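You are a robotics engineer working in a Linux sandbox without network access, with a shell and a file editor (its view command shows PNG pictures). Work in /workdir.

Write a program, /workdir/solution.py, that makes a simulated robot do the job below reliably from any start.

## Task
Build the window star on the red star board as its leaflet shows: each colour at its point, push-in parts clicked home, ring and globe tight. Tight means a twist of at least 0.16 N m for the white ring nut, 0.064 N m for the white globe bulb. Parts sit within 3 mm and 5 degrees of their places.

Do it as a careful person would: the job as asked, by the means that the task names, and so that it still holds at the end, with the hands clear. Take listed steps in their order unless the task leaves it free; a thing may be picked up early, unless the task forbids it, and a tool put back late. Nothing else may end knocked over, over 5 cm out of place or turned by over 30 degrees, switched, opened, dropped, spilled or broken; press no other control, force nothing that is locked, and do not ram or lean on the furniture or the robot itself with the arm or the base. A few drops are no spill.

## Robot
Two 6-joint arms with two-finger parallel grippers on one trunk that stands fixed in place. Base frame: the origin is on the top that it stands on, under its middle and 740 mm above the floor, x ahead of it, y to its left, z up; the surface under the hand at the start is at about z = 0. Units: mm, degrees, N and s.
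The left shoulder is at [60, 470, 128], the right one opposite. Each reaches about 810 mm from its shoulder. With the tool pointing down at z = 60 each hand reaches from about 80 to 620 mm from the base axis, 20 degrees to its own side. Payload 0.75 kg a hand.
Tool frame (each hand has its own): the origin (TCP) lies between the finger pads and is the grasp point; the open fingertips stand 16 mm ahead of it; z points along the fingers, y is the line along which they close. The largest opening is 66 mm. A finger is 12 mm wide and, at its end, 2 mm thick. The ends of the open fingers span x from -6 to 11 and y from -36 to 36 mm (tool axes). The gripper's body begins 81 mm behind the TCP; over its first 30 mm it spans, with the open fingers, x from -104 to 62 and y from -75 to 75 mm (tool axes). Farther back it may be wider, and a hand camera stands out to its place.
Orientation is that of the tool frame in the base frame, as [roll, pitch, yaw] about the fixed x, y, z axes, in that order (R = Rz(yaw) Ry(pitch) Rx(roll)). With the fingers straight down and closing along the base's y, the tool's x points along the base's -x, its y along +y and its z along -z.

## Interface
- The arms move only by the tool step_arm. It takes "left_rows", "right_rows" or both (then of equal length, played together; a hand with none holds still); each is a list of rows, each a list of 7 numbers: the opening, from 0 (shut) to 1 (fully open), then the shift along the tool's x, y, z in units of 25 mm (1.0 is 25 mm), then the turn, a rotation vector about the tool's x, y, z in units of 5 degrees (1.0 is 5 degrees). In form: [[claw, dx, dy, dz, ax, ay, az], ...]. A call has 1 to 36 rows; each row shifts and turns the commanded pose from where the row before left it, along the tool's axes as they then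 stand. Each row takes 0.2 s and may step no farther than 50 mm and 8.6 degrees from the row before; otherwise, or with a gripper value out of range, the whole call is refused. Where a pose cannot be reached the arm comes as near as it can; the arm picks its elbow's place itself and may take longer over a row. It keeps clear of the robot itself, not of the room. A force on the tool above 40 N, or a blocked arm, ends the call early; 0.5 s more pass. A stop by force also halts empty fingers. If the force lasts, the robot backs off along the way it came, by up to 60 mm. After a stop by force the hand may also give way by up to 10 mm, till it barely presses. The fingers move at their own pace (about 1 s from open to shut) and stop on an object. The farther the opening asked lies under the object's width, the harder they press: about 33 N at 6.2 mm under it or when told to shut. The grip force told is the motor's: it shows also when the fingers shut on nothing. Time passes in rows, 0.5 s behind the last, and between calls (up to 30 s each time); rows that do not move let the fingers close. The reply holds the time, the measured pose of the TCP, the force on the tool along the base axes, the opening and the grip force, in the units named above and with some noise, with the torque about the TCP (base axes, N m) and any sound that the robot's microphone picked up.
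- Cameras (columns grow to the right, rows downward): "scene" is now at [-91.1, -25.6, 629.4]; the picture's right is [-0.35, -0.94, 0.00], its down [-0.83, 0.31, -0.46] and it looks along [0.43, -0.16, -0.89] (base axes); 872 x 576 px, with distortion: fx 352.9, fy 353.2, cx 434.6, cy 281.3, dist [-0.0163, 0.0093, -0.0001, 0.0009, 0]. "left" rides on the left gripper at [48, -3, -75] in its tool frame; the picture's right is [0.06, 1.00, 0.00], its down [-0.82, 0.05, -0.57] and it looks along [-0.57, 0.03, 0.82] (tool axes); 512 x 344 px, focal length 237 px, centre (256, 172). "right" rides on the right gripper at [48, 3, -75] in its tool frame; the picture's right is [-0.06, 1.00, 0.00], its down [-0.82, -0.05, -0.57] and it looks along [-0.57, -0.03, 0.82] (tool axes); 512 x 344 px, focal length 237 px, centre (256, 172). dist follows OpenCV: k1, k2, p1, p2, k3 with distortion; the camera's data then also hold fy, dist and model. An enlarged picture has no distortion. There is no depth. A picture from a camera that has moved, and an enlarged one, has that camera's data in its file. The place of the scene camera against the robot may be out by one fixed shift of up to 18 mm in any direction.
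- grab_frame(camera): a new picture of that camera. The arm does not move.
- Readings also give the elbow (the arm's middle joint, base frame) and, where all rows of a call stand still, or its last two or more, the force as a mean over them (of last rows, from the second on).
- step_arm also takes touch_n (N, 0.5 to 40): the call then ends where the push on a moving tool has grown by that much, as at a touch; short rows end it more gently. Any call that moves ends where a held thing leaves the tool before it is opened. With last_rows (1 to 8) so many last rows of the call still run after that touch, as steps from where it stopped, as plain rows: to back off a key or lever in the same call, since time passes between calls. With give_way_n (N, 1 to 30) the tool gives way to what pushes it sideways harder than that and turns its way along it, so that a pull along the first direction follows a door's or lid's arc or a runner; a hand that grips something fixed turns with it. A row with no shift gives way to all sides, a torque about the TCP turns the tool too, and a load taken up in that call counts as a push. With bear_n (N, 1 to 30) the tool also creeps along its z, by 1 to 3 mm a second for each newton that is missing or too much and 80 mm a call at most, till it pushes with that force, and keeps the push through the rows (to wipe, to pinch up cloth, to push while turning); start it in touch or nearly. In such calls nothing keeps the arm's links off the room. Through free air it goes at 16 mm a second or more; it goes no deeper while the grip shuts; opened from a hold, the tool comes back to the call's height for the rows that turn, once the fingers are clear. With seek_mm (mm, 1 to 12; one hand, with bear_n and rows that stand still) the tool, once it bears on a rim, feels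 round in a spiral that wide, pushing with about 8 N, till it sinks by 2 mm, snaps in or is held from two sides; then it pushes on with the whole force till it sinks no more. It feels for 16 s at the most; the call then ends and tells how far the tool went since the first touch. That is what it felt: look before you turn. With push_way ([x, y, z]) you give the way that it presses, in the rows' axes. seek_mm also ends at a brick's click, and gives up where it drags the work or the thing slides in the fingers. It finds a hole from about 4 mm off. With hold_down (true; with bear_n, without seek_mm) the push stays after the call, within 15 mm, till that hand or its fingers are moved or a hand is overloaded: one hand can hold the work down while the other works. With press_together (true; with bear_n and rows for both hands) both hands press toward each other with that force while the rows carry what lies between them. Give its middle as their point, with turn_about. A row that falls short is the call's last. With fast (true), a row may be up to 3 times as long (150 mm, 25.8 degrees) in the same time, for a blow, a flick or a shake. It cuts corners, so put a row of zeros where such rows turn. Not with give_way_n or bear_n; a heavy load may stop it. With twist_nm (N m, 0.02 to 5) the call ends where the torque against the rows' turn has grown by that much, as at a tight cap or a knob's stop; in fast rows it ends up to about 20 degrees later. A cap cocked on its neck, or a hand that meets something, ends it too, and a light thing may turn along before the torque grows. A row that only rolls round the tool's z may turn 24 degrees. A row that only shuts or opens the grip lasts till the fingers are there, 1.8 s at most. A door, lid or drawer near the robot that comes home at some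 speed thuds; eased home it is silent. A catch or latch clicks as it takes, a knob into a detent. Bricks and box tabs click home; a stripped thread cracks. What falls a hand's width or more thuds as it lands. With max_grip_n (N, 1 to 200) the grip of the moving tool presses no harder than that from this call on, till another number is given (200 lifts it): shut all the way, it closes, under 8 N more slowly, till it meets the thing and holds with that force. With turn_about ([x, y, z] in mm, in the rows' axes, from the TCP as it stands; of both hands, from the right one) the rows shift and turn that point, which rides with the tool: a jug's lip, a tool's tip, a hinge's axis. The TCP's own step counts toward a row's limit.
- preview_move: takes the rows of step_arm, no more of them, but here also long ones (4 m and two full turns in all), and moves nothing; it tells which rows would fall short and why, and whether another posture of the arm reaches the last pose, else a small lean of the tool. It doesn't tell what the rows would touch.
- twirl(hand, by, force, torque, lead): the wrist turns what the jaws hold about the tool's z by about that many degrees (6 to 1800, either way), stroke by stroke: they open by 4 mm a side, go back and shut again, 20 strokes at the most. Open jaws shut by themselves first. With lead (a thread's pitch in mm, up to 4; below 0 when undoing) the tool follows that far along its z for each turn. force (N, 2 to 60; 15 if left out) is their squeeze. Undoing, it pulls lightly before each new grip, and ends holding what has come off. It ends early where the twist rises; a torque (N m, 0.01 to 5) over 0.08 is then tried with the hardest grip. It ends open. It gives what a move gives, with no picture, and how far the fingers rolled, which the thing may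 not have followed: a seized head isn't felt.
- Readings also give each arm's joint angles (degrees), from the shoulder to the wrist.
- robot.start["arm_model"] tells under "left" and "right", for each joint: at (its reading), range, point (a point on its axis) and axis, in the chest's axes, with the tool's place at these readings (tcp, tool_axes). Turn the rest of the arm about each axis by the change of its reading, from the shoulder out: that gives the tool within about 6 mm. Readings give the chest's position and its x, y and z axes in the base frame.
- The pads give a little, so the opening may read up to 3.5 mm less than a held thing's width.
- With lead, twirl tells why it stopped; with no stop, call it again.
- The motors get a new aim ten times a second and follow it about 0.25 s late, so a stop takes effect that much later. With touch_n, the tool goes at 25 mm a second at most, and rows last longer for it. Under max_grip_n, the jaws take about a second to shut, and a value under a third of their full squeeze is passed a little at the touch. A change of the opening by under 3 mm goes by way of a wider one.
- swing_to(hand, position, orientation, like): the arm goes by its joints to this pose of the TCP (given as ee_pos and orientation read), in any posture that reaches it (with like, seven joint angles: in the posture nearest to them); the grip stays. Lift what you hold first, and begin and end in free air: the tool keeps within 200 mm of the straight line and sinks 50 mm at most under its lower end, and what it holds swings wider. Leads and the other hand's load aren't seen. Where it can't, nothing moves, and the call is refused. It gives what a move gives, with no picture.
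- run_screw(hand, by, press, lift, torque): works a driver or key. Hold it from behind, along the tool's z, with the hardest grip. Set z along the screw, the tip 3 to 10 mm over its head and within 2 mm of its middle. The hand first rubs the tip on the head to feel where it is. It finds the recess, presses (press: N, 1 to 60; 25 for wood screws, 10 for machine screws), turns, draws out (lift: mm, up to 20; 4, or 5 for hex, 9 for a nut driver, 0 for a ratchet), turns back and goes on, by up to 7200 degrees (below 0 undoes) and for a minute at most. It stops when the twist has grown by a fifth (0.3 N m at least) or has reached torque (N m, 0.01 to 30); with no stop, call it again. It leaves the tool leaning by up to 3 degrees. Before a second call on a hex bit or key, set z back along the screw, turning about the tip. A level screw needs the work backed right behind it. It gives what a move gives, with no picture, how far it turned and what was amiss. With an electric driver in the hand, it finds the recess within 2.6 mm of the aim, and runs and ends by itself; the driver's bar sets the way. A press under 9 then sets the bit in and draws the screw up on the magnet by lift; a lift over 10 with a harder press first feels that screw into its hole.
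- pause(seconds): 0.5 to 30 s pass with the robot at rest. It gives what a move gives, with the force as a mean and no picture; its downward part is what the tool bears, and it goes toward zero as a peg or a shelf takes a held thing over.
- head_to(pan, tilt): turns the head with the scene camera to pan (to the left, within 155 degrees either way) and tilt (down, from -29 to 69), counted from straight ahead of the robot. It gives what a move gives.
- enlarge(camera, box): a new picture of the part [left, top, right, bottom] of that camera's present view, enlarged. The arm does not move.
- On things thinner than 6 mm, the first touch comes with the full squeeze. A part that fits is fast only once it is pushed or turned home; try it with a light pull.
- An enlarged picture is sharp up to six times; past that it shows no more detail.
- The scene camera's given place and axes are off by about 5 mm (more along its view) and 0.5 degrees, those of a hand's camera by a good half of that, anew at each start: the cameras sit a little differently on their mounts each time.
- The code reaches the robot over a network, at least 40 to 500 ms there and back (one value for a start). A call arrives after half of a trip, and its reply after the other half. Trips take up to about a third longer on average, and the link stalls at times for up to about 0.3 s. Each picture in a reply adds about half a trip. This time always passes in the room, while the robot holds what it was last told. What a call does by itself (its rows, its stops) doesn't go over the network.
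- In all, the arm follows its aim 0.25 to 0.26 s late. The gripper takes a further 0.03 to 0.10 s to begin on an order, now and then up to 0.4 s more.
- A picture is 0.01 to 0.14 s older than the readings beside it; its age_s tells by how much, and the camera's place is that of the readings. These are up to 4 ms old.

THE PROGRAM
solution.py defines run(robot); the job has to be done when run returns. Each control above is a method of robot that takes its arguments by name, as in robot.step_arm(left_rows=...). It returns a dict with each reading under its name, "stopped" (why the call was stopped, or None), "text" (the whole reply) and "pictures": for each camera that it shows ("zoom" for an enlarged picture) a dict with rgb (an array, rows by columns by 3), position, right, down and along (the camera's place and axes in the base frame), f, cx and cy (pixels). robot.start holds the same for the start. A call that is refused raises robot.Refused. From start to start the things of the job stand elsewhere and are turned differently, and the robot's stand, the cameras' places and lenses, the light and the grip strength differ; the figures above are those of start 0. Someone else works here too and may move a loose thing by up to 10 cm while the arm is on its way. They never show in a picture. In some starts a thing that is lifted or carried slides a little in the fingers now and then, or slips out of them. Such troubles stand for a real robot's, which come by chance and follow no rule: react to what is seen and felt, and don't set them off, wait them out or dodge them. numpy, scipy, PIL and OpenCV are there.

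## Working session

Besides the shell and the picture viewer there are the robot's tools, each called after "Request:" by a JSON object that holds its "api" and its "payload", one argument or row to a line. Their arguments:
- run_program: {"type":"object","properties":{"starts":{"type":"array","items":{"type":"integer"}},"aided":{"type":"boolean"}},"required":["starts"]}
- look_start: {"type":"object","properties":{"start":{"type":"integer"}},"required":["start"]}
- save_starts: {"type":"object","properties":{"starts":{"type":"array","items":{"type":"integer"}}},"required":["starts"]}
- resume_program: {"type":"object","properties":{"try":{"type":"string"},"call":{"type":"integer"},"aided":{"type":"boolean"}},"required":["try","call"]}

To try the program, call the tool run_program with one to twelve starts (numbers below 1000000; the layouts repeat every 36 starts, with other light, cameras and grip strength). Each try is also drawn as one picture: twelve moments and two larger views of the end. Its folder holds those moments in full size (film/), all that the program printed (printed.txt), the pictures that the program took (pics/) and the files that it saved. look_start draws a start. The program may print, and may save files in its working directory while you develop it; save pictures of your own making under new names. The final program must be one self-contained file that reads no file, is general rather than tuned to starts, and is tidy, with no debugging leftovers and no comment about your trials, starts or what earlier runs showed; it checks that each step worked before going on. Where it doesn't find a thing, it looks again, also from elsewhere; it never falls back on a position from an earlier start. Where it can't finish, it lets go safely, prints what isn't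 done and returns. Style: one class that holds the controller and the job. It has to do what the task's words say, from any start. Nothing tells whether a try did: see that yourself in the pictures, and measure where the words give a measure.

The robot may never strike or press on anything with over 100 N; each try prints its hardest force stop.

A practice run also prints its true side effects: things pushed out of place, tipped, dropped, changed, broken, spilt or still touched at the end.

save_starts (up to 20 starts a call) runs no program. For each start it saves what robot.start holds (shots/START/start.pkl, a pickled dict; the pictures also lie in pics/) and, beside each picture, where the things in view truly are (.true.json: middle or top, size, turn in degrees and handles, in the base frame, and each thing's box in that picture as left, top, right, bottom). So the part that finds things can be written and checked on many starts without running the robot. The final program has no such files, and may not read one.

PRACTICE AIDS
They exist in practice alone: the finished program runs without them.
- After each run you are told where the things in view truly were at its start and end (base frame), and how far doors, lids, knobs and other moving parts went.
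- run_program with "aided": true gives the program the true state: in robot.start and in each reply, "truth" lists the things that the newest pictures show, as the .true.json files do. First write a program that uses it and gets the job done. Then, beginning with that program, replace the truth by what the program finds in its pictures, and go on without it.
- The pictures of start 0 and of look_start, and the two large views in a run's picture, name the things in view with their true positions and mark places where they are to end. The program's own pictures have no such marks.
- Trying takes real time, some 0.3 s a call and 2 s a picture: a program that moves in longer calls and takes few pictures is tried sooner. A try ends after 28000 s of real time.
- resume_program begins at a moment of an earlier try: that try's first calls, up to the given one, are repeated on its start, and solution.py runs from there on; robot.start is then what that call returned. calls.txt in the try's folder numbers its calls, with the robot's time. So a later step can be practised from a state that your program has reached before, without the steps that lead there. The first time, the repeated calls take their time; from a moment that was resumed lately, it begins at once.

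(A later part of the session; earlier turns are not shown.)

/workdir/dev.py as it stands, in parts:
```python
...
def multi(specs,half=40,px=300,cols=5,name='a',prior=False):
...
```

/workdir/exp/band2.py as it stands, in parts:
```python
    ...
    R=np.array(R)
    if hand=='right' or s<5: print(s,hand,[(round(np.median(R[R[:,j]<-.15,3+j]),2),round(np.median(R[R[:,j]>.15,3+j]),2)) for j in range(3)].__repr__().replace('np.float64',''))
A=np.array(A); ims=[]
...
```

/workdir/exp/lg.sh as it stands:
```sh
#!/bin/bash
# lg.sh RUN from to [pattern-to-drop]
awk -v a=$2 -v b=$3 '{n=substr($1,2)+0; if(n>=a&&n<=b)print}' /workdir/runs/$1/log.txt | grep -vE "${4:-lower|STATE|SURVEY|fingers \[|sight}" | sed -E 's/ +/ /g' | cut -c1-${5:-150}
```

Request:
{"api": "run_program", "payload": {
  "starts": [34,70,106,76,82,68],
  "aided": true
}}

```text
start 34: the program ran to its end; ended at 1650 s after 1106 calls; force stops 0; side effects: none; picture: runs/032_start34/film.png
truly, at the start (base frame, mm): gold star middle [340.0, 215.0, 19.0], turned -177.0 degrees; silver reflector cup middle [401.0, -240.0, 18.0], turned 14.0 degrees; silver reflector cup middle [208.0, -280.0, 7.0], turned -16.0 degrees; silver reflector cup middle [428.0, -416.0, 18.0], turned 144.0 degrees; silver reflector cup middle [227.0, -553.0, 7.0], turned 5.0 degrees; silver reflector cup middle [222.0, -401.0, 12.0], turned -110.0 degrees; glass fuse middle [160.0, -44.0, 3.0], turned -147.0 degrees; white lamp holder middle [168.0, -58.0, 17.0], turned -62.0 degrees; white ring nut middle [330.0, -423.0, 17.0], turned 132.0 degrees; white globe bulb middle [395.0, -315.0, 41.0], turned -8.0 degrees; green lamp sleeve middle [175.0, -22.0, 20.0], turned 140.0 degrees; yellow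 push-in bulb middle [452.0, -347.0, 38.0], turned 159.0 degrees; green lamp sleeve middle [334.0, -498.0, 31.0], turned 88.0 degrees; red push-in bulb middle [193.0, -185.0, 27.0], turned -169.0 degrees; green lamp sleeve middle [461.0, -548.0, 20.0], turned -21.0 degrees; blue push-in bulb middle [281.0, -520.0, 38.0], turned -8.0 degrees
truly, at the end (base frame, mm): gold star middle [377.0, -75.0, 45.0], turned -19.0 degrees; silver reflector cup middle [445.0, -86.0, 48.0], turned 121.0 degrees; silver reflector cup middle [316.0, -42.0, 48.0], turned 80.0 degrees; silver reflector cup middle [397.0, -17.0, 48.0], turned -180.0 degrees; silver reflector cup middle [314.0, -126.0, 48.0], turned 39.0 degrees; silver reflector cup middle [394.0, -153.0, 48.0], turned -1.0 degrees; white lamp holder middle [373.0, -85.0, 48.0], turned -144.0 degrees; white ring nut middle [373.0, -85.0, 59.0], turned 136.0 degrees; white globe bulb middle [373.0, -85.0, 87.0], turned 157.0 degrees; green lamp sleeve middle [445.0, -86.0, 43.0], turned 71.0 degrees; yellow push-in bulb middle [445.0, -86.0, 78.0], turned -141.0 degrees; green lamp sleeve middle [314.0, -126.0, 43.0], turned 26.0 degrees; red push-in bulb middle [396.0, -17.0, 78.0], turned 179.0 degrees; green lamp sleeve middle [394.0, -154.0, 43.0], turned 12.0 degrees; blue push-in bulb middle [315.0, -42.0, 78.0], turned 62.0 degrees; green lamp sleeve middle [396.0, -17.0, 43.0], turned 4.0 degrees

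start 70: the program ran to its end; ended at 1413 s after 1017 calls; force stops 0; side effects: none; picture: runs/032_start70/film.png
truly, at the start (base frame, mm): gold star middle [339.0, 215.0, 19.0], turned -177.0 degrees; silver reflector cup middle [401.0, -240.0, 18.0], turned 14.0 degrees; silver reflector cup middle [208.0, -280.0, 7.0], turned -15.0 degrees; silver reflector cup middle [428.0, -416.0, 18.0], turned 144.0 degrees; silver reflector cup middle [227.0, -553.0, 7.0], turned 5.0 degrees; silver reflector cup middle [222.0, -401.0, 12.0], turned -110.0 degrees; glass fuse middle [160.0, -44.0, 3.0], turned -147.0 degrees; white lamp holder middle [168.0, -58.0, 17.0], turned -62.0 degrees; white ring nut middle [330.0, -423.0, 17.0], turned 132.0 degrees; white globe bulb middle [395.0, -315.0, 41.0], turned -8.0 degrees; green lamp sleeve middle [175.0, -22.0, 20.0], turned 140.0 degrees; yellow push-in bulb middle [452.0, -347.0, 38.0], turned 159.0 degrees; green lamp sleeve middle [334.0, -498.0, 31.0], turned 88.0 degrees; red push-in bulb middle [193.0, -185.0, 27.0], turned -168.0 degrees; green lamp sleeve middle [461.0, -548.0, 20.0], turned -21.0 degrees; blue push-in bulb middle [281.0, -520.0, 38.0], turned -8.0 degrees
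truly, at the end (base frame, mm): gold star middle [377.0, -74.0, 45.0], turned -18.0 degrees; silver reflector cup middle [445.0, -85.0, 48.0], turned 106.0 degrees; silver reflector cup middle [395.0, -17.0, 48.0], turned -154.0 degrees; silver reflector cup middle [315.0, -43.0, 48.0], turned -60.0 degrees; silver reflector cup middle [315.0, -127.0, 48.0], turned 39.0 degrees; silver reflector cup middle [395.0, -153.0, 48.0], turned 0.0 degrees; white lamp holder middle [373.0, -85.0, 48.0], turned -166.0 degrees; white ring nut middle [373.0, -85.0, 59.0], turned 144.0 degrees; white globe bulb middle [373.0, -85.0, 87.0], turned 158.0 degrees; green lamp sleeve middle [445.0, -86.0, 43.0], turned 86.0 degrees; yellow push-in bulb middle [445.0, -86.0, 78.0], turned -140.0 degrees; green lamp sleeve middle [315.0, -43.0, 43.0], turned 40.0 degrees; red push-in bulb middle [395.0, -17.0, 78.0], turned 179.0 degrees; green lamp sleeve middle [395.0, -154.0, 43.0], turned 14.0 degrees; blue push-in bulb middle [315.0, -43.0, 78.0], turned 64.0 degrees; green lamp sleeve middle [314.0, -128.0, 43.0], turned 6.0 degrees

start 106: the program ran to its end; ended at 1763 s after 1138 calls; force stops 0; side effects: none; picture: runs/032_start106/film.png
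truly, at the start (base frame, mm): gold star middle [339.0, 215.0, 19.0], turned -177.0 degrees; silver reflector cup middle [401.0, -240.0, 18.0], turned 14.0 degrees; silver reflector cup middle [208.0, -280.0, 7.0], turned -15.0 degrees; silver reflector cup middle [428.0, -416.0, 18.0], turned 144.0 degrees; silver reflector cup middle [227.0, -553.0, 7.0], turned 5.0 degrees; silver reflector cup middle [222.0, -401.0, 12.0], turned -110.0 degrees; glass fuse middle [160.0, -44.0, 3.0], turned -147.0 degrees; white lamp holder middle [168.0, -58.0, 17.0], turned -62.0 degrees; white ring nut middle [330.0, -423.0, 17.0], turned 132.0 degrees; white globe bulb middle [395.0, -315.0, 41.0], turned -8.0 degrees; green lamp sleeve middle [175.0, -22.0, 20.0], turned 140.0 degrees; yellow push-in bulb middle [452.0, -347.0, 38.0], turned 159.0 degrees; green lamp sleeve middle [334.0, -498.0, 31.0], turned 88.0 degrees; red push-in bulb middle [193.0, -185.0, 27.0], turned -168.0 degrees; green lamp sleeve middle [461.0, -548.0, 20.0], turned -21.0 degrees; blue push-in bulb middle [281.0, -520.0, 38.0], turned -8.0 degrees
truly, at the end (base frame, mm): gold star middle [376.0, -75.0, 45.0], turned -19.0 degrees; silver reflector cup middle [445.0, -86.0, 48.0], turned -22.0 degrees; silver reflector cup middle [316.0, -41.0, 48.0], turned 78.0 degrees; silver reflector cup middle [396.0, -17.0, 48.0], turned -143.0 degrees; silver reflector cup middle [314.0, -126.0, 48.0], turned 40.0 degrees; silver reflector cup middle [394.0, -153.0, 48.0], turned 0.0 degrees; white lamp holder middle [373.0, -85.0, 48.0], turned -165.0 degrees; white ring nut middle [373.0, -85.0, 59.0], turned 135.0 degrees; white globe bulb middle [373.0, -85.0, 87.0], turned 128.0 degrees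; green lamp sleeve middle [445.0, -86.0, 43.0], turned 92.0 degrees; yellow push-in bulb middle [445.0, -86.0, 78.0], turned -177.0 degrees; green lamp sleeve middle [396.0, -17.0, 43.0], turned -165.0 degrees; red push-in bulb middle [396.0, -17.0, 78.0], turned 177.0 degrees; green lamp sleeve middle [394.0, -154.0, 43.0], turned 1.0 degrees; blue push-in bulb middle [315.0, -42.0, 78.0], turned 64.0 degrees; green lamp sleeve middle [314.0, -126.0, 43.0], turned 6.0 degrees

start 76: the program ran to its end; ended at 1206 s after 855 calls; force stops 0; side effects: none; picture: runs/032_start76/film.png
truly, at the start (base frame, mm): gold star middle [404.0, 210.0, 19.0], turned -90.0 degrees; silver reflector cup middle [388.0, -246.0, 18.0], turned 37.0 degrees; silver reflector cup middle [416.0, -320.0, 18.0], turned 177.0 degrees; silver reflector cup middle [198.0, -412.0, 7.0], turned 61.0 degrees; silver reflector cup middle [326.0, -406.0, 18.0], turned -25.0 degrees; silver reflector cup middle [245.0, -263.0, 18.0], turned 123.0 degrees; glass fuse middle [197.0, 5.0, 3.0], turned 2.0 degrees; white lamp holder middle [386.0, -422.0, 36.0], turned -4.0 degrees; white ring nut middle [322.0, -565.0, 6.0], turned 148.0 degrees; white globe bulb middle [321.0, -488.0, 41.0], turned -3.0 degrees; green lamp sleeve middle [199.0, -118.0, 20.0], turned 114.0 degrees; yellow push-in bulb middle [469.0, -406.0, 38.0], turned -32.0 degrees; green lamp sleeve middle [190.0, -237.0, 20.0], turned 54.0 degrees; red push-in bulb middle [489.0, -261.0, 40.0], turned -90.0 degrees; green lamp sleeve middle [325.0, -250.0, 31.0], turned -135.0 degrees; blue push-in bulb middle [478.0, -533.0, 38.0], turned 38.0 degrees
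truly, at the end (base frame, mm): gold star middle [377.0, -75.0, 45.0], turned -19.0 degrees; silver reflector cup middle [445.0, -85.0, 48.0], turned 1.0 degrees; silver reflector cup middle [316.0, -43.0, 48.0], turned -77.0 degrees; silver reflector cup middle [395.0, -154.0, 48.0], turned 145.0 degrees; silver reflector cup middle [314.0, -127.0, 48.0], turned -26.0 degrees; silver reflector cup middle [395.0, -17.0, 48.0], turned 158.0 degrees; white lamp holder middle [373.0, -85.0, 48.0], turned 29.0 degrees; white ring nut middle [373.0, -85.0, 59.0], turned 116.0 degrees; white globe bulb middle [373.0, -85.0, 87.0], turned -151.0 degrees; green lamp sleeve middle [396.0, -17.0, 43.0], turned 99.0 degrees; yellow push-in bulb middle [445.0, -86.0, 78.0], turned 15.0 degrees; green lamp sleeve middle [315.0, -43.0, 43.0], turned 42.0 degrees; red push-in bulb middle [396.0, -17.0, 78.0], turned -126.0 degrees; green lamp sleeve middle [445.0, -86.0, 43.0], turned -147.0 degrees; blue push-in bulb middle [315.0, -43.0, 78.0], turned 97.0 degrees; green lamp sleeve middle [314.0, -127.0, 43.0], turned 12.0 degrees

start 82: the program ran to its end; ended at 1468 s after 966 calls; force stops 0; side effects: none; picture: runs/032_start82/film.png
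truly, at the start (base frame, mm): gold star middle [404.0, 210.0, 19.0], turned -90.0 degrees; silver reflector cup middle [212.0, -229.0, 7.0], turned 172.0 degrees; silver reflector cup middle [217.0, -174.0, 7.0], turned -81.0 degrees; silver reflector cup middle [180.0, -286.0, 7.0], turned 96.0 degrees; silver reflector cup middle [391.0, -339.0, 18.0], turned 143.0 degrees; silver reflector cup middle [205.0, -417.0, 7.0], turned -19.0 degrees; glass fuse middle [245.0, 19.0, 14.0], turned -123.0 degrees; white lamp holder middle [188.0, -351.0, 25.0], turned 169.0 degrees; white ring nut middle [439.0, -270.0, 17.0], turned -91.0 degrees; white globe bulb middle [402.0, -434.0, 41.0], turned -27.0 degrees; green lamp sleeve middle [404.0, -513.0, 31.0], turned 88.0 degrees; yellow push-in bulb middle [257.0, -417.0, 38.0], turned 125.0 degrees; green lamp sleeve middle [202.0, 3.0, 20.0], turned 139.0 degrees; red push-in bulb middle [354.0, -236.0, 38.0], turned -148.0 degrees; green lamp sleeve middle [332.0, -524.0, 31.0], turned 4.0 degrees; blue push-in bulb middle [392.0, -573.0, 27.0], turned 178.0 degrees
truly, at the end (base frame, mm): gold star middle [378.0, -74.0, 45.0], turned -19.0 degrees; silver reflector cup middle [397.0, -16.0, 48.0], turned -151.0 degrees; silver reflector cup middle [316.0, -41.0, 48.0], turned 51.0 degrees; silver reflector cup middle [315.0, -126.0, 48.0], turned 73.0 degrees; silver reflector cup middle [446.0, -86.0, 48.0], turned 133.0 degrees; silver reflector cup middle [395.0, -153.0, 48.0], turned 77.0 degrees; white lamp holder middle [373.0, -85.0, 48.0], turned 167.0 degrees; white ring nut middle [373.0, -85.0, 59.0], turned -98.0 degrees; white globe bulb middle [373.0, -85.0, 87.0], turned -138.0 degrees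; green lamp sleeve middle [396.0, -17.0, 43.0], turned -153.0 degrees; yellow push-in bulb middle [445.0, -86.0, 78.0], turned 148.0 degrees; green lamp sleeve middle [445.0, -86.0, 43.0], turned 104.0 degrees; red push-in bulb middle [396.0, -17.0, 78.0], turned -136.0 degrees; green lamp sleeve middle [315.0, -42.0, 43.0], turned 74.0 degrees; blue push-in bulb middle [315.0, -42.0, 78.0], turned 118.0 degrees; green lamp sleeve middle [394.0, -154.0, 43.0], turned 63.0 degrees

start 68: the program ran to its end; ended at 1352 s after 1045 calls; force stops 0; side effects: none; picture: runs/032_start68/film.png
truly, at the start (base frame, mm): gold star middle [387.0, 237.0, 19.0], turned 175.0 degrees; silver reflector cup middle [225.0, -89.0, 13.0], turned 7.0 degrees; silver reflector cup middle [381.0, -372.0, 18.0], turned 176.0 degrees; silver reflector cup middle [322.0, -450.0, 18.0], turned -39.0 degrees; silver reflector cup middle [384.0, -270.0, 18.0], turned 147.0 degrees; silver reflector cup middle [201.0, -395.0, 7.0], turned 87.0 degrees; glass fuse middle [181.0, 45.0, 3.0], turned 157.0 degrees; white lamp holder middle [441.0, -352.0, 36.0], turned 139.0 degrees; white ring nut middle [315.0, -246.0, 17.0], turned 20.0 degrees; white globe bulb middle [432.0, -549.0, 30.0], turned -150.0 degrees; green lamp sleeve middle [452.0, -465.0, 31.0], turned 115.0 degrees; yellow push-in bulb middle [229.0, -289.0, 27.0], turned -37.0 degrees; green lamp sleeve middle [218.0, -239.0, 20.0], turned -14.0 degrees; red push-in bulb middle [392.0, -446.0, 38.0], turned 1.0 degrees; green lamp sleeve middle [244.0, -557.0, 20.0], turned 132.0 degrees; blue push-in bulb middle [508.0, -229.0, 38.0], turned 130.0 degrees
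truly, at the end (base frame, mm): gold star middle [377.0, -75.0, 45.0], turned -20.0 degrees; silver reflector cup middle [394.0, -155.0, 48.0], turned 87.0 degrees; silver reflector cup middle [397.0, -17.0, 48.0], turned -123.0 degrees; silver reflector cup middle [315.0, -126.0, 48.0], turned -1.0 degrees; silver reflector cup middle [445.0, -87.0, 48.0], turned 123.0 degrees; silver reflector cup middle [316.0, -42.0, 48.0], turned -4.0 degrees; white lamp holder middle [373.0, -85.0, 48.0], turned 173.0 degrees; white ring nut middle [373.0, -85.0, 59.0], turned 16.0 degrees; white globe bulb middle [373.0, -85.0, 87.0], turned 111.0 degrees; green lamp sleeve middle [396.0, -17.0, 43.0], turned 161.0 degrees; yellow push-in bulb middle [445.0, -86.0, 78.0], turned -47.0 degrees; green lamp sleeve middle [445.0, -86.0, 43.0], turned -74.0 degrees; red push-in bulb middle [396.0, -17.0, 78.0], turned 79.0 degrees; green lamp sleeve middle [394.0, -154.0, 43.0], turned 119.0 degrees; blue push-in bulb middle [315.0, -42.0, 78.0], turned 165.0 degrees; green lamp sleeve middle [315.0, -42.0, 43.0], turned -170.0 degrees
```

```bash
cd /workdir; cp -r src src_032; python exp/sumlog.py 032 34 70 106 76 82 68; for s in 34 70 106; do echo == $s; grep -E "round|PLAN|TROUBLE|look|stray (holder|globe)|DONE" runs/032_start$s/log.txt | grep -v '\[\]$' | sed -E 's/ +/ /g; s/np.float64//g; s/array//g' | cut -c1-170 | head -18; done
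```

```text
34: T:tobeseen @95 cup(4 t0/0/0 >) @121 sleeve(5 t0/0/0 >) T:atthepart @180 holder(8 t106/20/8 >) @216 fuse(15 t90/0/0 >) @240 fuse(0 t90/0/0) p2! | @275 holder(17 t99/9/8 >) @299 holder(12 t98/36/62) p1! | @660 cup(2 t0/15/15) p22 p2 | END 1650s
70: T:tobeseen T:tobeseen @129 holder(7 t106/16/8 >) @166 fuse(10 t90/20/20) p-1! | @401 star(7 t0/25/25) T:dropped @422 star(7 t0/25/25) p2 | @554 cup(2 t0/15/15) p21 p1 | @607 cup(2 t0/15/15) p22 p2 | END 1413s
106: T:tobeseen @93 cup(4 t0/0/0 >) @116 sleeve(5 t0/0/0 >) @139 sleeve(4 t0/0/0 >) T:atthepart @198 holder(8 t107/17/8 >) @237 fuse(13 t90/24/0 >) @239 fuse(11 t90/12/0) T:whereitwas @253 fuse(13 t90/20/20) p1! | @290 holder(18 t97/13/12 >) @315 holder(12 t98/36/62) p0! | END 1763s
76: END 1206s
82: @228 sleeve(20 t95/15/14 >) @251 sleeve(10 t96/34/62) p0! | @693 blue(6 t0/15/15) T:whereitwas @711 blue(6 t0/15/15) T:whereitwas @729 blue(6 t0/15/15) T:whereitwas @749 blue(6 t0/0/0) p2! | T:tobeseen @837 purple(18 t81/9/4 >) @862 purple(8 t86/31/55) p-0! | END 1468s
68: @14 fuse(1 t90/0/0) T:onthepart @50 fuse(1 t90/0/0) p1! | @282 star(8 t0/35/35) T:whereitwas @303 star(7 t0/25/25) p2 | @344 nut(0 t0/0/0) p6 p1 | @591 cup(23 t150/17/45 >) @593 cup(2 t21/6/15) p8 p8 p7 p7 p16 T:notgohome @735 cup(1 t0/0/0) p2 | @766 yellow(1 t0/15/15) p1! <pop@793> again:yellow <snap@804> <pop@814> again:yellow <snap@824> | END 1352s
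== 34
[19 6s] TROUBLE fuse the part is nowhere to be seen 
[95 206s] round fuse [ 460.94 -561.17 25. ] [((0.72), ([ 406.81, -465.49, 14.22]), '')]
[95 206s] PLAN cup right 4.35 [ 418.44 -413.48 18. ] tilts 0 0 0 open 52 rest [ 167.95 -139.77 7. ] merit 1.0 0
[97 227s] look cup [ 0.81 1.94 0.32 -0.07 -0.13 0. ] 1.02 err [2.9 0.7 0.3] tilt 0/0
[121 259s] PLAN sleeve right 4.51 [ 397.14 -543. 20. ] tilts 0 0 0 open 32 rest [168.81 40.23 20. ] merit 1.02 1
[123 275s] look sleeve [ 0.69 0.36 2.37 -0.04 -0.2 0. ] 0.91 
[145 307s] TROUBLE fuse no hand can get at the part 
[175 317s] stray globe [ 385.06 -311.53 41. ] 42.25
[180 317s] stray holder [159.62 -51.61 19.76] 102.16
[180 317s] PLAN holder right 8.2 [159.62 -51.61 19.76] tilts 106 20 8 open 44 rest [ 311.85 -370.46 28.19] merit 0.87 0
[182 363s] look holder [-1.31 -2.38 -2.24 -3.39 8.46 -1.22] 1.01 err [ 0.2 -1. 0.5] tilt 97/97
[216 395s] PLAN fuse right 15.19 [149.77 -37.63 3.21] tilts 90 0 0 open 22 rest [168.24 -79.77 3.2 ] merit 0.72 0
[218 424s] look fuse [-0.35 -1.22 -0.44 0.01 -0.02 3.02] 0.93 err [ 0.3 -0.9 -0.2] tilt 90/120
[240 457s] PLAN fuse right 0.34 [168.24 -79.77 3.2 ] tilts 90 0 0 open 22 rest None merit 1.0 0
[242 458s] look fuse [-0.37 -1.33 -1.42 -0.11 0. 0.37] 0.96 err [-0.1 -0. -1.2] tilt 90/150
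[275 496s] STATE DONE fuse T [333, -84, 31] 151 90
[275 496s] PLAN holder right 17.32 [ 311.84 -371.88 28.27] tilts 99 9 8 open 44 rest [168.24 -79.77 17.19] merit 1.07 0
[277 512s] look holder [ 0.73 -0.23 1.93 0.05 -0.04 0.05] 1.09 err [ 2. -0.4 2.2] tilt 99/99
== 70
[19 4s] TROUBLE fuse the part is nowhere to be seen 
[95 194s] round fuse [ 478.47 -577.73 25. ] [((0.68), ([ 422.2 , -482.34, 14.2 ]), '')]
[97 200s] TROUBLE fuse the part is nowhere to be seen 
[122 202s] stray globe [ 400.66 -328.74 41. ] 39.73
[129 202s] stray holder [173.03 -70.6 19.87] 114.91
[129 202s] PLAN holder right 6.85 [173.03 -70.6 19.87] tilts 106 16 8 open 44 rest [ 182.13 -158.67 17.19] merit 0.89 1
[131 234s] look holder [-0.91 -2.04 -2.25 -3.6 8.95 -1.6 ] 1.19 err [ 0.6 -0.6 0.6] tilt 96/97
[166 269s] PLAN fuse right 10.48 [164.11 -58.48 3.2 ] tilts 90 20 20 open 22 rest None merit 0.75 0
[169 292s] look fuse [-0.13 -1.1 -0.19 0.01 -0.01 -0.46] 0.93 err [ 0.5 -1.6 0. ] tilt 90/137
[198 332s] STATE DONE fuse T [334, -84, 30] 122 -90
[198 332s] PLAN holder right 10.98 [ 180.06 -158.29 17.44] tilts 97 35 62 open 44 rest None merit 1.18 0
[200 339s] look holder [ 0.41 0.07 -0.22 -0.1 0.02 0.13] 0.96 err [ 0.6 -0.2 0.2] tilt 97/97
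[238 382s] STATE DONE holder T [372, -84, 49] 2 -162
[238 382s] PLAN sleeve right 0.94 [178.59 -36.07 20. ] tilts 0 15 15 open 32 rest None merit 1.14 0
[240 387s] look sleeve [ 0.47 2.36 -0.34 -0.19 -0.02 0. ] 1.13 err [-0.4 -0.7 -0.3] tilt 0/0
[275 427s] STATE DONE sleeve T [445, -84, 43] 0 86
[275 427s] PLAN sleeve right 1.87 [ 193.02 -354.02 20. ] tilts 0 15 15 open 32 rest None merit 1.11 0
[277 432s] look sleeve [-0.55 0.27 0.91 -0.19 -0.15 0. ] 0.95 
== 106
[19 5s] TROUBLE fuse the part is nowhere to be seen 
[51 103s] round fuse [ 473.24 -228.34 25. ] [((0.65), ([ 477.85, -249.48, 14.2 ]), '')]
[93 207s] round fuse [ 324.04 -558.71 25. ] [((0.71), ([ 399.96, -463.69, 14.2 ]), '')]
[93 207s] PLAN cup right 4.31 [ 430.59 -410.98 18. ] tilts 0 0 0 open 52 rest [ 178.02 -139.06 7. ] merit 0.96 1
[95 229s] look cup [-0.08 0.41 -0.01 -0.03 -0.01 0. ] 1.01 err [ 2.1 -0.8 -0. ] tilt 0/0
[116 259s] PLAN sleeve right 4.77 [ 335.64 -492.52 31. ] tilts 0 0 0 open 32 rest [177.59 40.94 20. ] merit 1.11 0
[118 273s] look sleeve [-0.29 -0.15 1.92 -0.02 -0.3 0. ] 0.95 err [ 0.8 -0.7 1.9] tilt 0/0
[139 305s] PLAN sleeve right 4.23 [ 410.1 -540.44 20. ] tilts 0 0 0 open 32 rest [ 323.58 -368.71 31. ] merit 0.98 1
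[141 320s] look sleeve [-0.68 -0.11 2.23 -0.08 -0.23 0. ] 0.93 
[163 351s] TROUBLE fuse no hand can get at the part 
[189 358s] stray globe [ 396.38 -309.25 41. ] 34.26
[198 358s] stray holder [169.11 -51.01 20.04] 115.68
[198 358s] PLAN holder right 8.47 [169.11 -51.01 20.04] tilts 107 17 8 open 42 rest [ 323.39 -288.71 28.19] merit 0.8 1
[200 409s] look holder [-2.27 -1.55 -2.81 -1.89 5.14 -1.41] 0.54 err [-0.7 -0.2 0.2] tilt 101/97
[237 464s] round fuse [ 410.1 -540.44 25. ] [((0.72), ([ 411. , -452.75, 14.21]), '')]
[237 464s] PLAN fuse right 13.32 [ 411. -452.75 14.21] tilts 90 24 0 open 46 rest [177.88 -79.06 3.2 ] merit 0.72 1
[239 472s] look fuse [ -4.99 -4.27 11.85 0.02 -0.06 -10.22] 0.55 
[239 472s] PLAN fuse right 10.98 [ 406.01 -457.02 26.06] tilts 90 12 0 open 22 rest None merit 1.0 0
```

```bash
cd /workdir; exp/lg.sh 032_start82 690 755 | cut -c1-160; exp/lg.sh 032_start68 588 826 'lower|STATE|SURVEY|fingers \[|sight|push'; python - <<'E'
from dev import *
multi('032.82:069[0-9]_look 032.82:071[0-9]_look 032.82:075[0-9]_look 032.106:023[0-9]_round 032.106:023[0-9]_look 032.106:0200_look 032.68:059[0-9]_look 032.68:06[0-9][0-9]_held',px=320,prior=True)
E
```

```text
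[690 1026s] > step_arm {'heard': 'snap'} 
[690 1026s] push 0.0 [ 0.09 0.19 -0.14] 4.49 T [396, -17, 78] 0 -136
[690 1026s] PRESSED red 0 -0.14 1
[693 1030s] PLAN blue right 5.76 [ 401.96 -582.66 27. ] tilts 0 15 15 open 34 rest None merit 1.25 0
[695 1036s] look blue [-2.94 -0.64 -0.59 0.09 -0.12 -0. ] 0.4 err [-1.7 -1. -0.6] tilt 0/0
[695 1036s] PRINT blue bulb: the part is not where it was.
[695 1036s] TROUBLE blue the part is not where it was 
[711 1043s] follow [ 2.19 -0.05 -0.27 0.03 -0.43 -1.19] 0.81 3.65
[711 1043s] PLAN blue right 5.92 [ 401.93 -582.75 27. ] tilts 0 15 15 open 34 rest None merit 1.26 0
[713 1054s] look blue [-2.56 -0.63 -0.53 0.03 -0.04 -0. ] 0.0 err [-1.3 -1.1 -0.5] tilt 0/0
[713 1054s] PRINT blue bulb: the part is not where it was.
[713 1054s] TROUBLE blue the part is not where it was 
[729 1061s] follow [ 2.18 -0.05 -0.26 0.03 -0.42 -1.2 ] 0.82 3.65
[729 1061s] PLAN blue right 6.11 [ 401.96 -582.71 27. ] tilts 0 15 15 open 34 rest None merit 1.17 0
[731 1073s] look blue [-2.4 -0.62 -0.41 0.08 0.05 -0. ] 0.0 err [-1.2 -1.1 -0.4] tilt 0/0
[731 1073s] PRINT blue bulb: the part is not where it was.
[731 1073s] TROUBLE blue the part is not where it was 
[747 1081s] follow [ 2.17 -0.04 -0.23 0.03 -0.42 -1.2 ] 0.82 3.64
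[749 1091s] round blue [ 401.96 -582.71 25. ] [(np.float64(1.23), array([ 397.35, -581.46, 27. ]), 'err [-3.4 0.8 0. ] tilt 0/0')]
[749 1091s] PLAN blue right 5.92 [ 397.35 -581.46 27. ] tilts 0 0 0 open 34 rest None merit 1.23 0
[751 1099s] look blue [ 2.17 -1.67 -1.42 -0.01 0.11 0. ] 0.63 err [-1.2 -0.9 -1.4] tilt 0/0
[591 756s] look cup [ 0.97 0.74 0.69 0.22 -0.1 -0. ] 0.95 err [0.5 0.4 0.5] tilt 0/0
[591 756s] PLAN cup right 22.55 [232.09 -95.35 15.19] tilts 150 17 45 open 52 rest [186.06 -91.11 18.4 ] merit 0.88 2
[593 775s] look cup [ 1.09 0.63 -4.84 -147.65 49.65 -71.54] 0.96 err [ 0.4 1. -2.6] tilt 21/26
[593 775s] PLAN cup right 2.02 [233.18 -94.72 10.35] tilts 21 6 15 open 52 rest None merit 1.0 0
[595 778s] look cup [ 2.46 -0.05 0.52 -0.45 4.32 -0.13] 0.75 err [ 2.9 0.9 -2.1] tilt 17/26
[603 786s] last [-0.46 -0.98 -1.19] 0.73
[604 787s] last [-0.01 0.91 1.91] -0.76
[606 790s] grip 36.5 [-0.1 -0. -2.68 -0.03 0.32 0.11] err [ 3.9 1.9 -2.1] tilt 17/30
[609 796s] held [ 3.13 0.13 -3.46 3.61 -12.24 1.36] 0.67 err [ 0.8 -0.6 0.9] tilt 13/14
[609 796s] mouth [-0.42 -2.14 -0.03] 0.28 23.4
[611 803s] held [ 0.11 0.01 -0.39 0.45 -0.3 0.21] 0.64 err [0.2 0.3 1. ] tilt 0/2
[611 803s] mouth [-1.48 -0.23 -0.34] 0.72 60.17
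[629 823s] PRESSED cup 1 7.85 0
[633 826s] held [-0.35 0.1 -0.15 -0.54 -0. -0.29] 0.61 err [-0.1 1. 0.2] tilt 1/1
[633 826s] mouth [-1.41 0.22 -0.38] 0.71 59.83
[652 847s] PRESSED cup 2 8.07 0
[656 851s] held [-0.12 -0.01 -0.21 -0.07 -0. -0.11] 0.63 err [0.2 0.4 0.9] tilt 0/2
[656 851s] mouth [-1. 0.35 -0.29] 0.63 50.38
[671 866s] PRESSED cup 3 7.37 0
[675 869s] held [-0.02 0.01 0.07 0.01 -0. -0.08] 0.61 err [0.6 0.2 0.8] tilt 0/2
[675 869s] mouth [-0.86 0.38 -0.28] 0.71 59.35
[694 890s] PRESSED cup 4 7.4 0
[698 894s] held [ 0.03 -0.01 -0.38 0.06 -0. -0.12] 0.62 err [ 0.3 -0.1 0.3] tilt 0/4
[698 894s] mouth [-0.19 0.55 -0.36] 0.7 58.62
[709 906s] PRESSED cup 5 15.96 0
[711 908s] PRINT silver reflector cup: the part does not go home.
[711 908s] TROUBLE cup the part does not go home 
[735 934s] follow [ 1.52 -0.84 -0.29 0.02 -0.49 -1.16] 0.86 3.19
[735 934s] PLAN cup right 0.91 [190.56 -29.36 7. ] tilts 0 0 0 open 52 rest None merit 1.13 0
[737 942s] look cup [ 0.63 0.79 0.28 0.08 -0.09 -0. ] 1.03 err [1.1 0.9 0.3] tilt 0/0
[744 950s] last [ 0.52 0.22 -0.39] 0.16
[746 953s] grip 36.7 [-1.86 -0. -1.4 0.22 -0.38 -0.08] err [1.1 0.9 0.3] tilt 0/0
[749 958s] held [ 0.1 0.07 -1.69 0.76 -3.44 -0.01] 0.58 err [0.8 0. 0.5] tilt 5/1
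[749 958s] mouth [-0.24 -0.45 -0.26] 0.59 49.33
[762 971s] PRESSED cup 0 2.24 0
[766 974s] look cup [-0.42 -0.55 0.64 0.2 -0.02 0. ] 0.76 err [-0.1 -0.2 0.4] tilt 0/0
[766 974s] PLAN yellow right 1.15 [ 236.05 -295.81 27. ] tilts 0 15 15 open 34 rest None merit 1.25 0
[768 977s] look yellow [-0.22 0.91 -0.97 -0.03 -0.21 0. ] 0.83 err [ 0.3 0.8 -1. ] tilt 0/0
[775 985s] last [-0.54 -0.14 0.75] -0.85
[777 990s] grip 15.1 [-0.3 -0.02 -1.59 -0.17 -0.87 0.24] err [ 0.3 0.8 -1. ] tilt 0/0
[780 994s] held [ 0.08 0.1 -1.5 -0.15 -2.21 -0.02] 0.54 err [ 0. -1. 1.6] tilt 2/0
[780 994s] mouth [ 1.02 -1.02 -0.31] 0.42 35.01
[792 1006s] > step_arm {'heard': 'snap'} 
[792 1006s] PRESSED yellow 0 1.45 1
[793 1007s] > step_arm {'heard': 'pop'} 
[795 1009s] AGAIN yellow 1
[804 1021s] > step_arm {'heard': 'snap'} 
[804 1021s] grip 15.4 [-1.3 0.01 -0.73 0.03 0.15 -0.15] err [ 1.3 0.3 -0.3] tilt 0/0
[814 1030s] > step_arm {'heard': 'pop'} 
[816 1032s] AGAIN yellow 1
[823 1040s] last [0.94 0.07 1.53] 0.44
[824 1042s] > step_arm {'heard': 'snap'} 
[825 1043s] grip 14.6 [-0.62 -0.02 -2.2 -0.32 0.07 -0.35] err [ 1.3 0.3 -0.3] tilt 0/0
```

View /workdir/tmp/a.png

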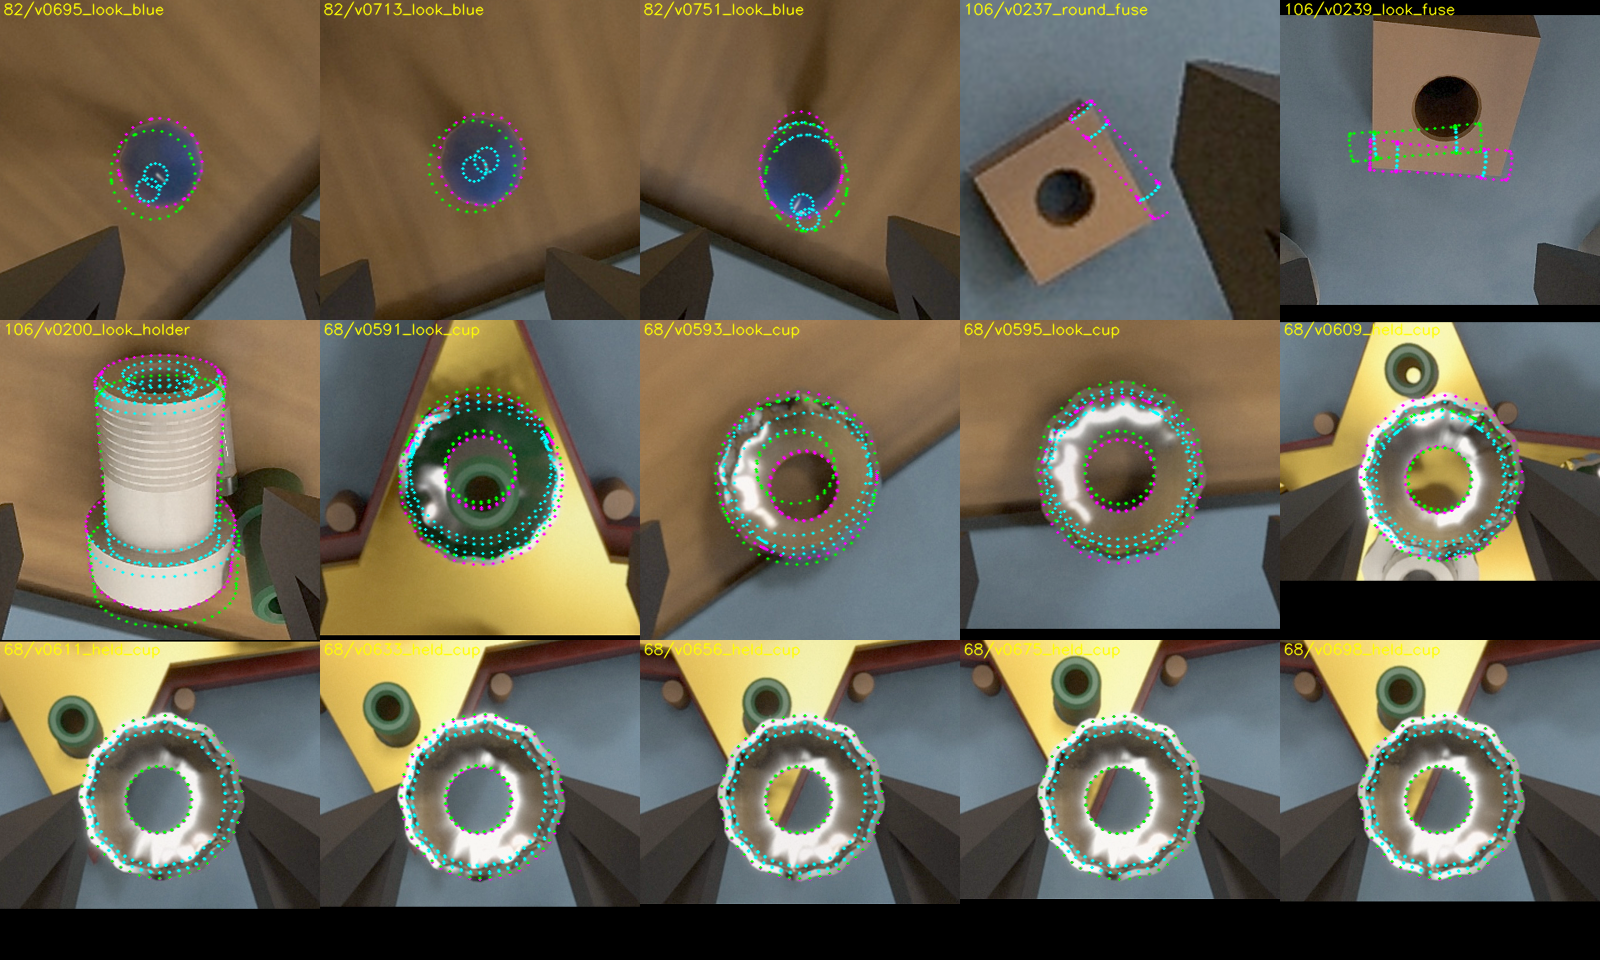

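```bash
cd /workdir && exp/lg.sh 032_start68 612 630 'STATE' 110; echo; exp/lg.sh 032_start68 750 762 'lower' 110;echo; exp/lg.sh 032_start68 784 835 'lower' 110
```

```text
[613 807s] lower [ 0.07 -0.81 -5.04] -0.03
[614 808s] lower [ 1.3 -0.57 -1.84] -0.39
[615 809s] lower [ 1.11 -0.37 -1.34] -0.11
[616 810s] lower [-1.42 -0.1 -1.14] -0.19
[617 811s] lower [0.15 0.82 0.96] -2.96
[620 815s] lower [-0.92 0.33 -4.49] 0.17
[621 816s] lower [-0.44 0.73 -3.5 ] 0.09
[622 817s] lower [ 0.09 0.03 -2.5 ] 0.39
[623 818s] push 0.0 [-1.1 1. 23.85] -0.87 T [393, -153, 70] 2 -62
[624 818s] push 0.0 [-0.06 0.78 22.64] 0.87 T [394, -153, 69] 1 -62
[625 819s] push 0.0 [ 1.02 -0.9 19.46] 0.83 T [394, -155, 66] 1 -62
[626 820s] push 0.0 [ 0.86 -0.64 16.29] 0.07 T [395, -155, 63] 1 -63
[627 821s] push 0.0 [ 0.89 -0.6 10.72] 0.69 T [395, -155, 57] 1 -63
[628 822s] push 0.0 [1.24 0.04 8.04] 4.36 T [395, -154, 54] 1 -62
[629 823s] push 0.0 [1.18 0.39 7.85] 10.06 T [395, -154, 54] 1 -62
[629 823s] PRESSED cup 1 7.85 0

[755 965s] push 0.0 [ 0.41 0.12 23.03] 0.11 T [395, -154, 70] 4 87
[756 966s] push 0.0 [-0.29 0.64 20.63] 0.2 T [394, -153, 67] 4 87
[757 967s] push 0.0 [-0.7 0.66 17.63] 1.21 T [394, -153, 65] 4 87
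[758 968s] push 0.0 [-0.49 0.39 14.53] 0.61 T [394, -153, 61] 4 87
[759 968s] push 0.0 [-0.79 0.5 9.24] 0.53 T [394, -153, 56] 4 87
[760 969s] push 0.0 [-0.2 0.54 4.65] 0.22 T [395, -153, 51] 4 87
[761 970s] push 0.0 [-0.81 0.06 2.34] 1.5 T [394, -154, 49] 4 87
[762 971s] push 0.0 [-0.82 0.06 2.24] 5.8 T [394, -154, 49] 4 87
[762 971s] PRESSED cup 0 2.24 0

[787 1002s] push 0.0 [-0.46 0.95 12.52] -1.02 T [446, -85, 89] 2 -49
[788 1002s] push 0.0 [-0.69 0.19 10.03] 0.3 T [445, -85, 87] 2 -49
[789 1003s] push 0.0 [-0.85 -0.03 7.33] 0.59 T [445, -85, 84] 2 -49
[790 1004s] push 0.0 [-0.37 0.11 4.34] 0.62 T [446, -85, 81] 3 -49
[791 1005s] push 0.0 [ 0.23 -0.12 2.57] -0.21 T [446, -85, 79] 2 -49
[792 1006s] > step_arm {'heard': 'snap'} 
[792 1006s] push 0.0 [-0.41 -0.17 1.45] 5.11 T [446, -85, 78] 2 -49
[792 1006s] PRESSED yellow 0 1.45 1
[793 1007s] > step_arm {'heard': 'pop'} 
[795 1009s] AGAIN yellow 1
[804 1021s] > step_arm {'heard': 'snap'} 
[804 1021s] grip 15.4 [-1.3 0.01 -0.73 0.03 0.15 -0.15] err [ 1.3 0.3 -0.3] tilt 0/0
[805 1021s] push 0.0 [-0.08 0.09 -0.08] 1.24 
[806 1022s] push 0.0 [-0.07 0.11 -0.08] 4.5 
[807 1023s] push 2.0 [ 0.03 0.11 -0.18] 6.49 
[808 1024s] push 4.0 [ 0.04 0.14 -0.18] 9.18 
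[809 1025s] push 6.0 [ 0.02 0.15 -0.3 ] 10.21 
[810 1026s] push 10.0 [ 0.02 0.15 -0.4 ] 15.3 
[811 1026s] push 14.0 [ 0. 0.13 -0.7 ] 18.09 
[812 1027s] push 18.0 [-0.87 -0.43 -5.7 ] 19.93 
[813 1028s] push 18.0 [-0.98 -0.45 -5.8 ] 25.35 
[814 1030s] > step_arm {'heard': 'pop'} 
[816 1032s] AGAIN yellow 1
[823 1040s] last [0.94 0.07 1.53] 0.44
[824 1042s] > step_arm {'heard': 'snap'} 
[825 1043s] grip 14.6 [-0.62 -0.02 -2.2 -0.32 0.07 -0.35] err [ 1.3 0.3 -0.3] tilt 0/0
[826 1044s] push 0.0 [-0.07 0.01 -0.08] 6.02 
[827 1045s] push 2.0 [-0.04 0.09 -0.17] 6.24 
[828 1046s] push 4.0 [ 0.04 0.1 -0.19] 8.08 
[829 1047s] push 6.0 [ 0.04 0.1 -0.19] 10.57 
[830 1048s] push 10.0 [ 0.03 0.07 -0.29] 13.52 
[831 1048s] push 14.0 [ 0.03 0.07 -0.4 ] 18.7 
[832 1049s] push 18.0 [ 0.05 0.16 -0.48] 19.85 
[833 1050s] push 22.0 [ 0.02 0.15 -0.6 ] 24.96 
```

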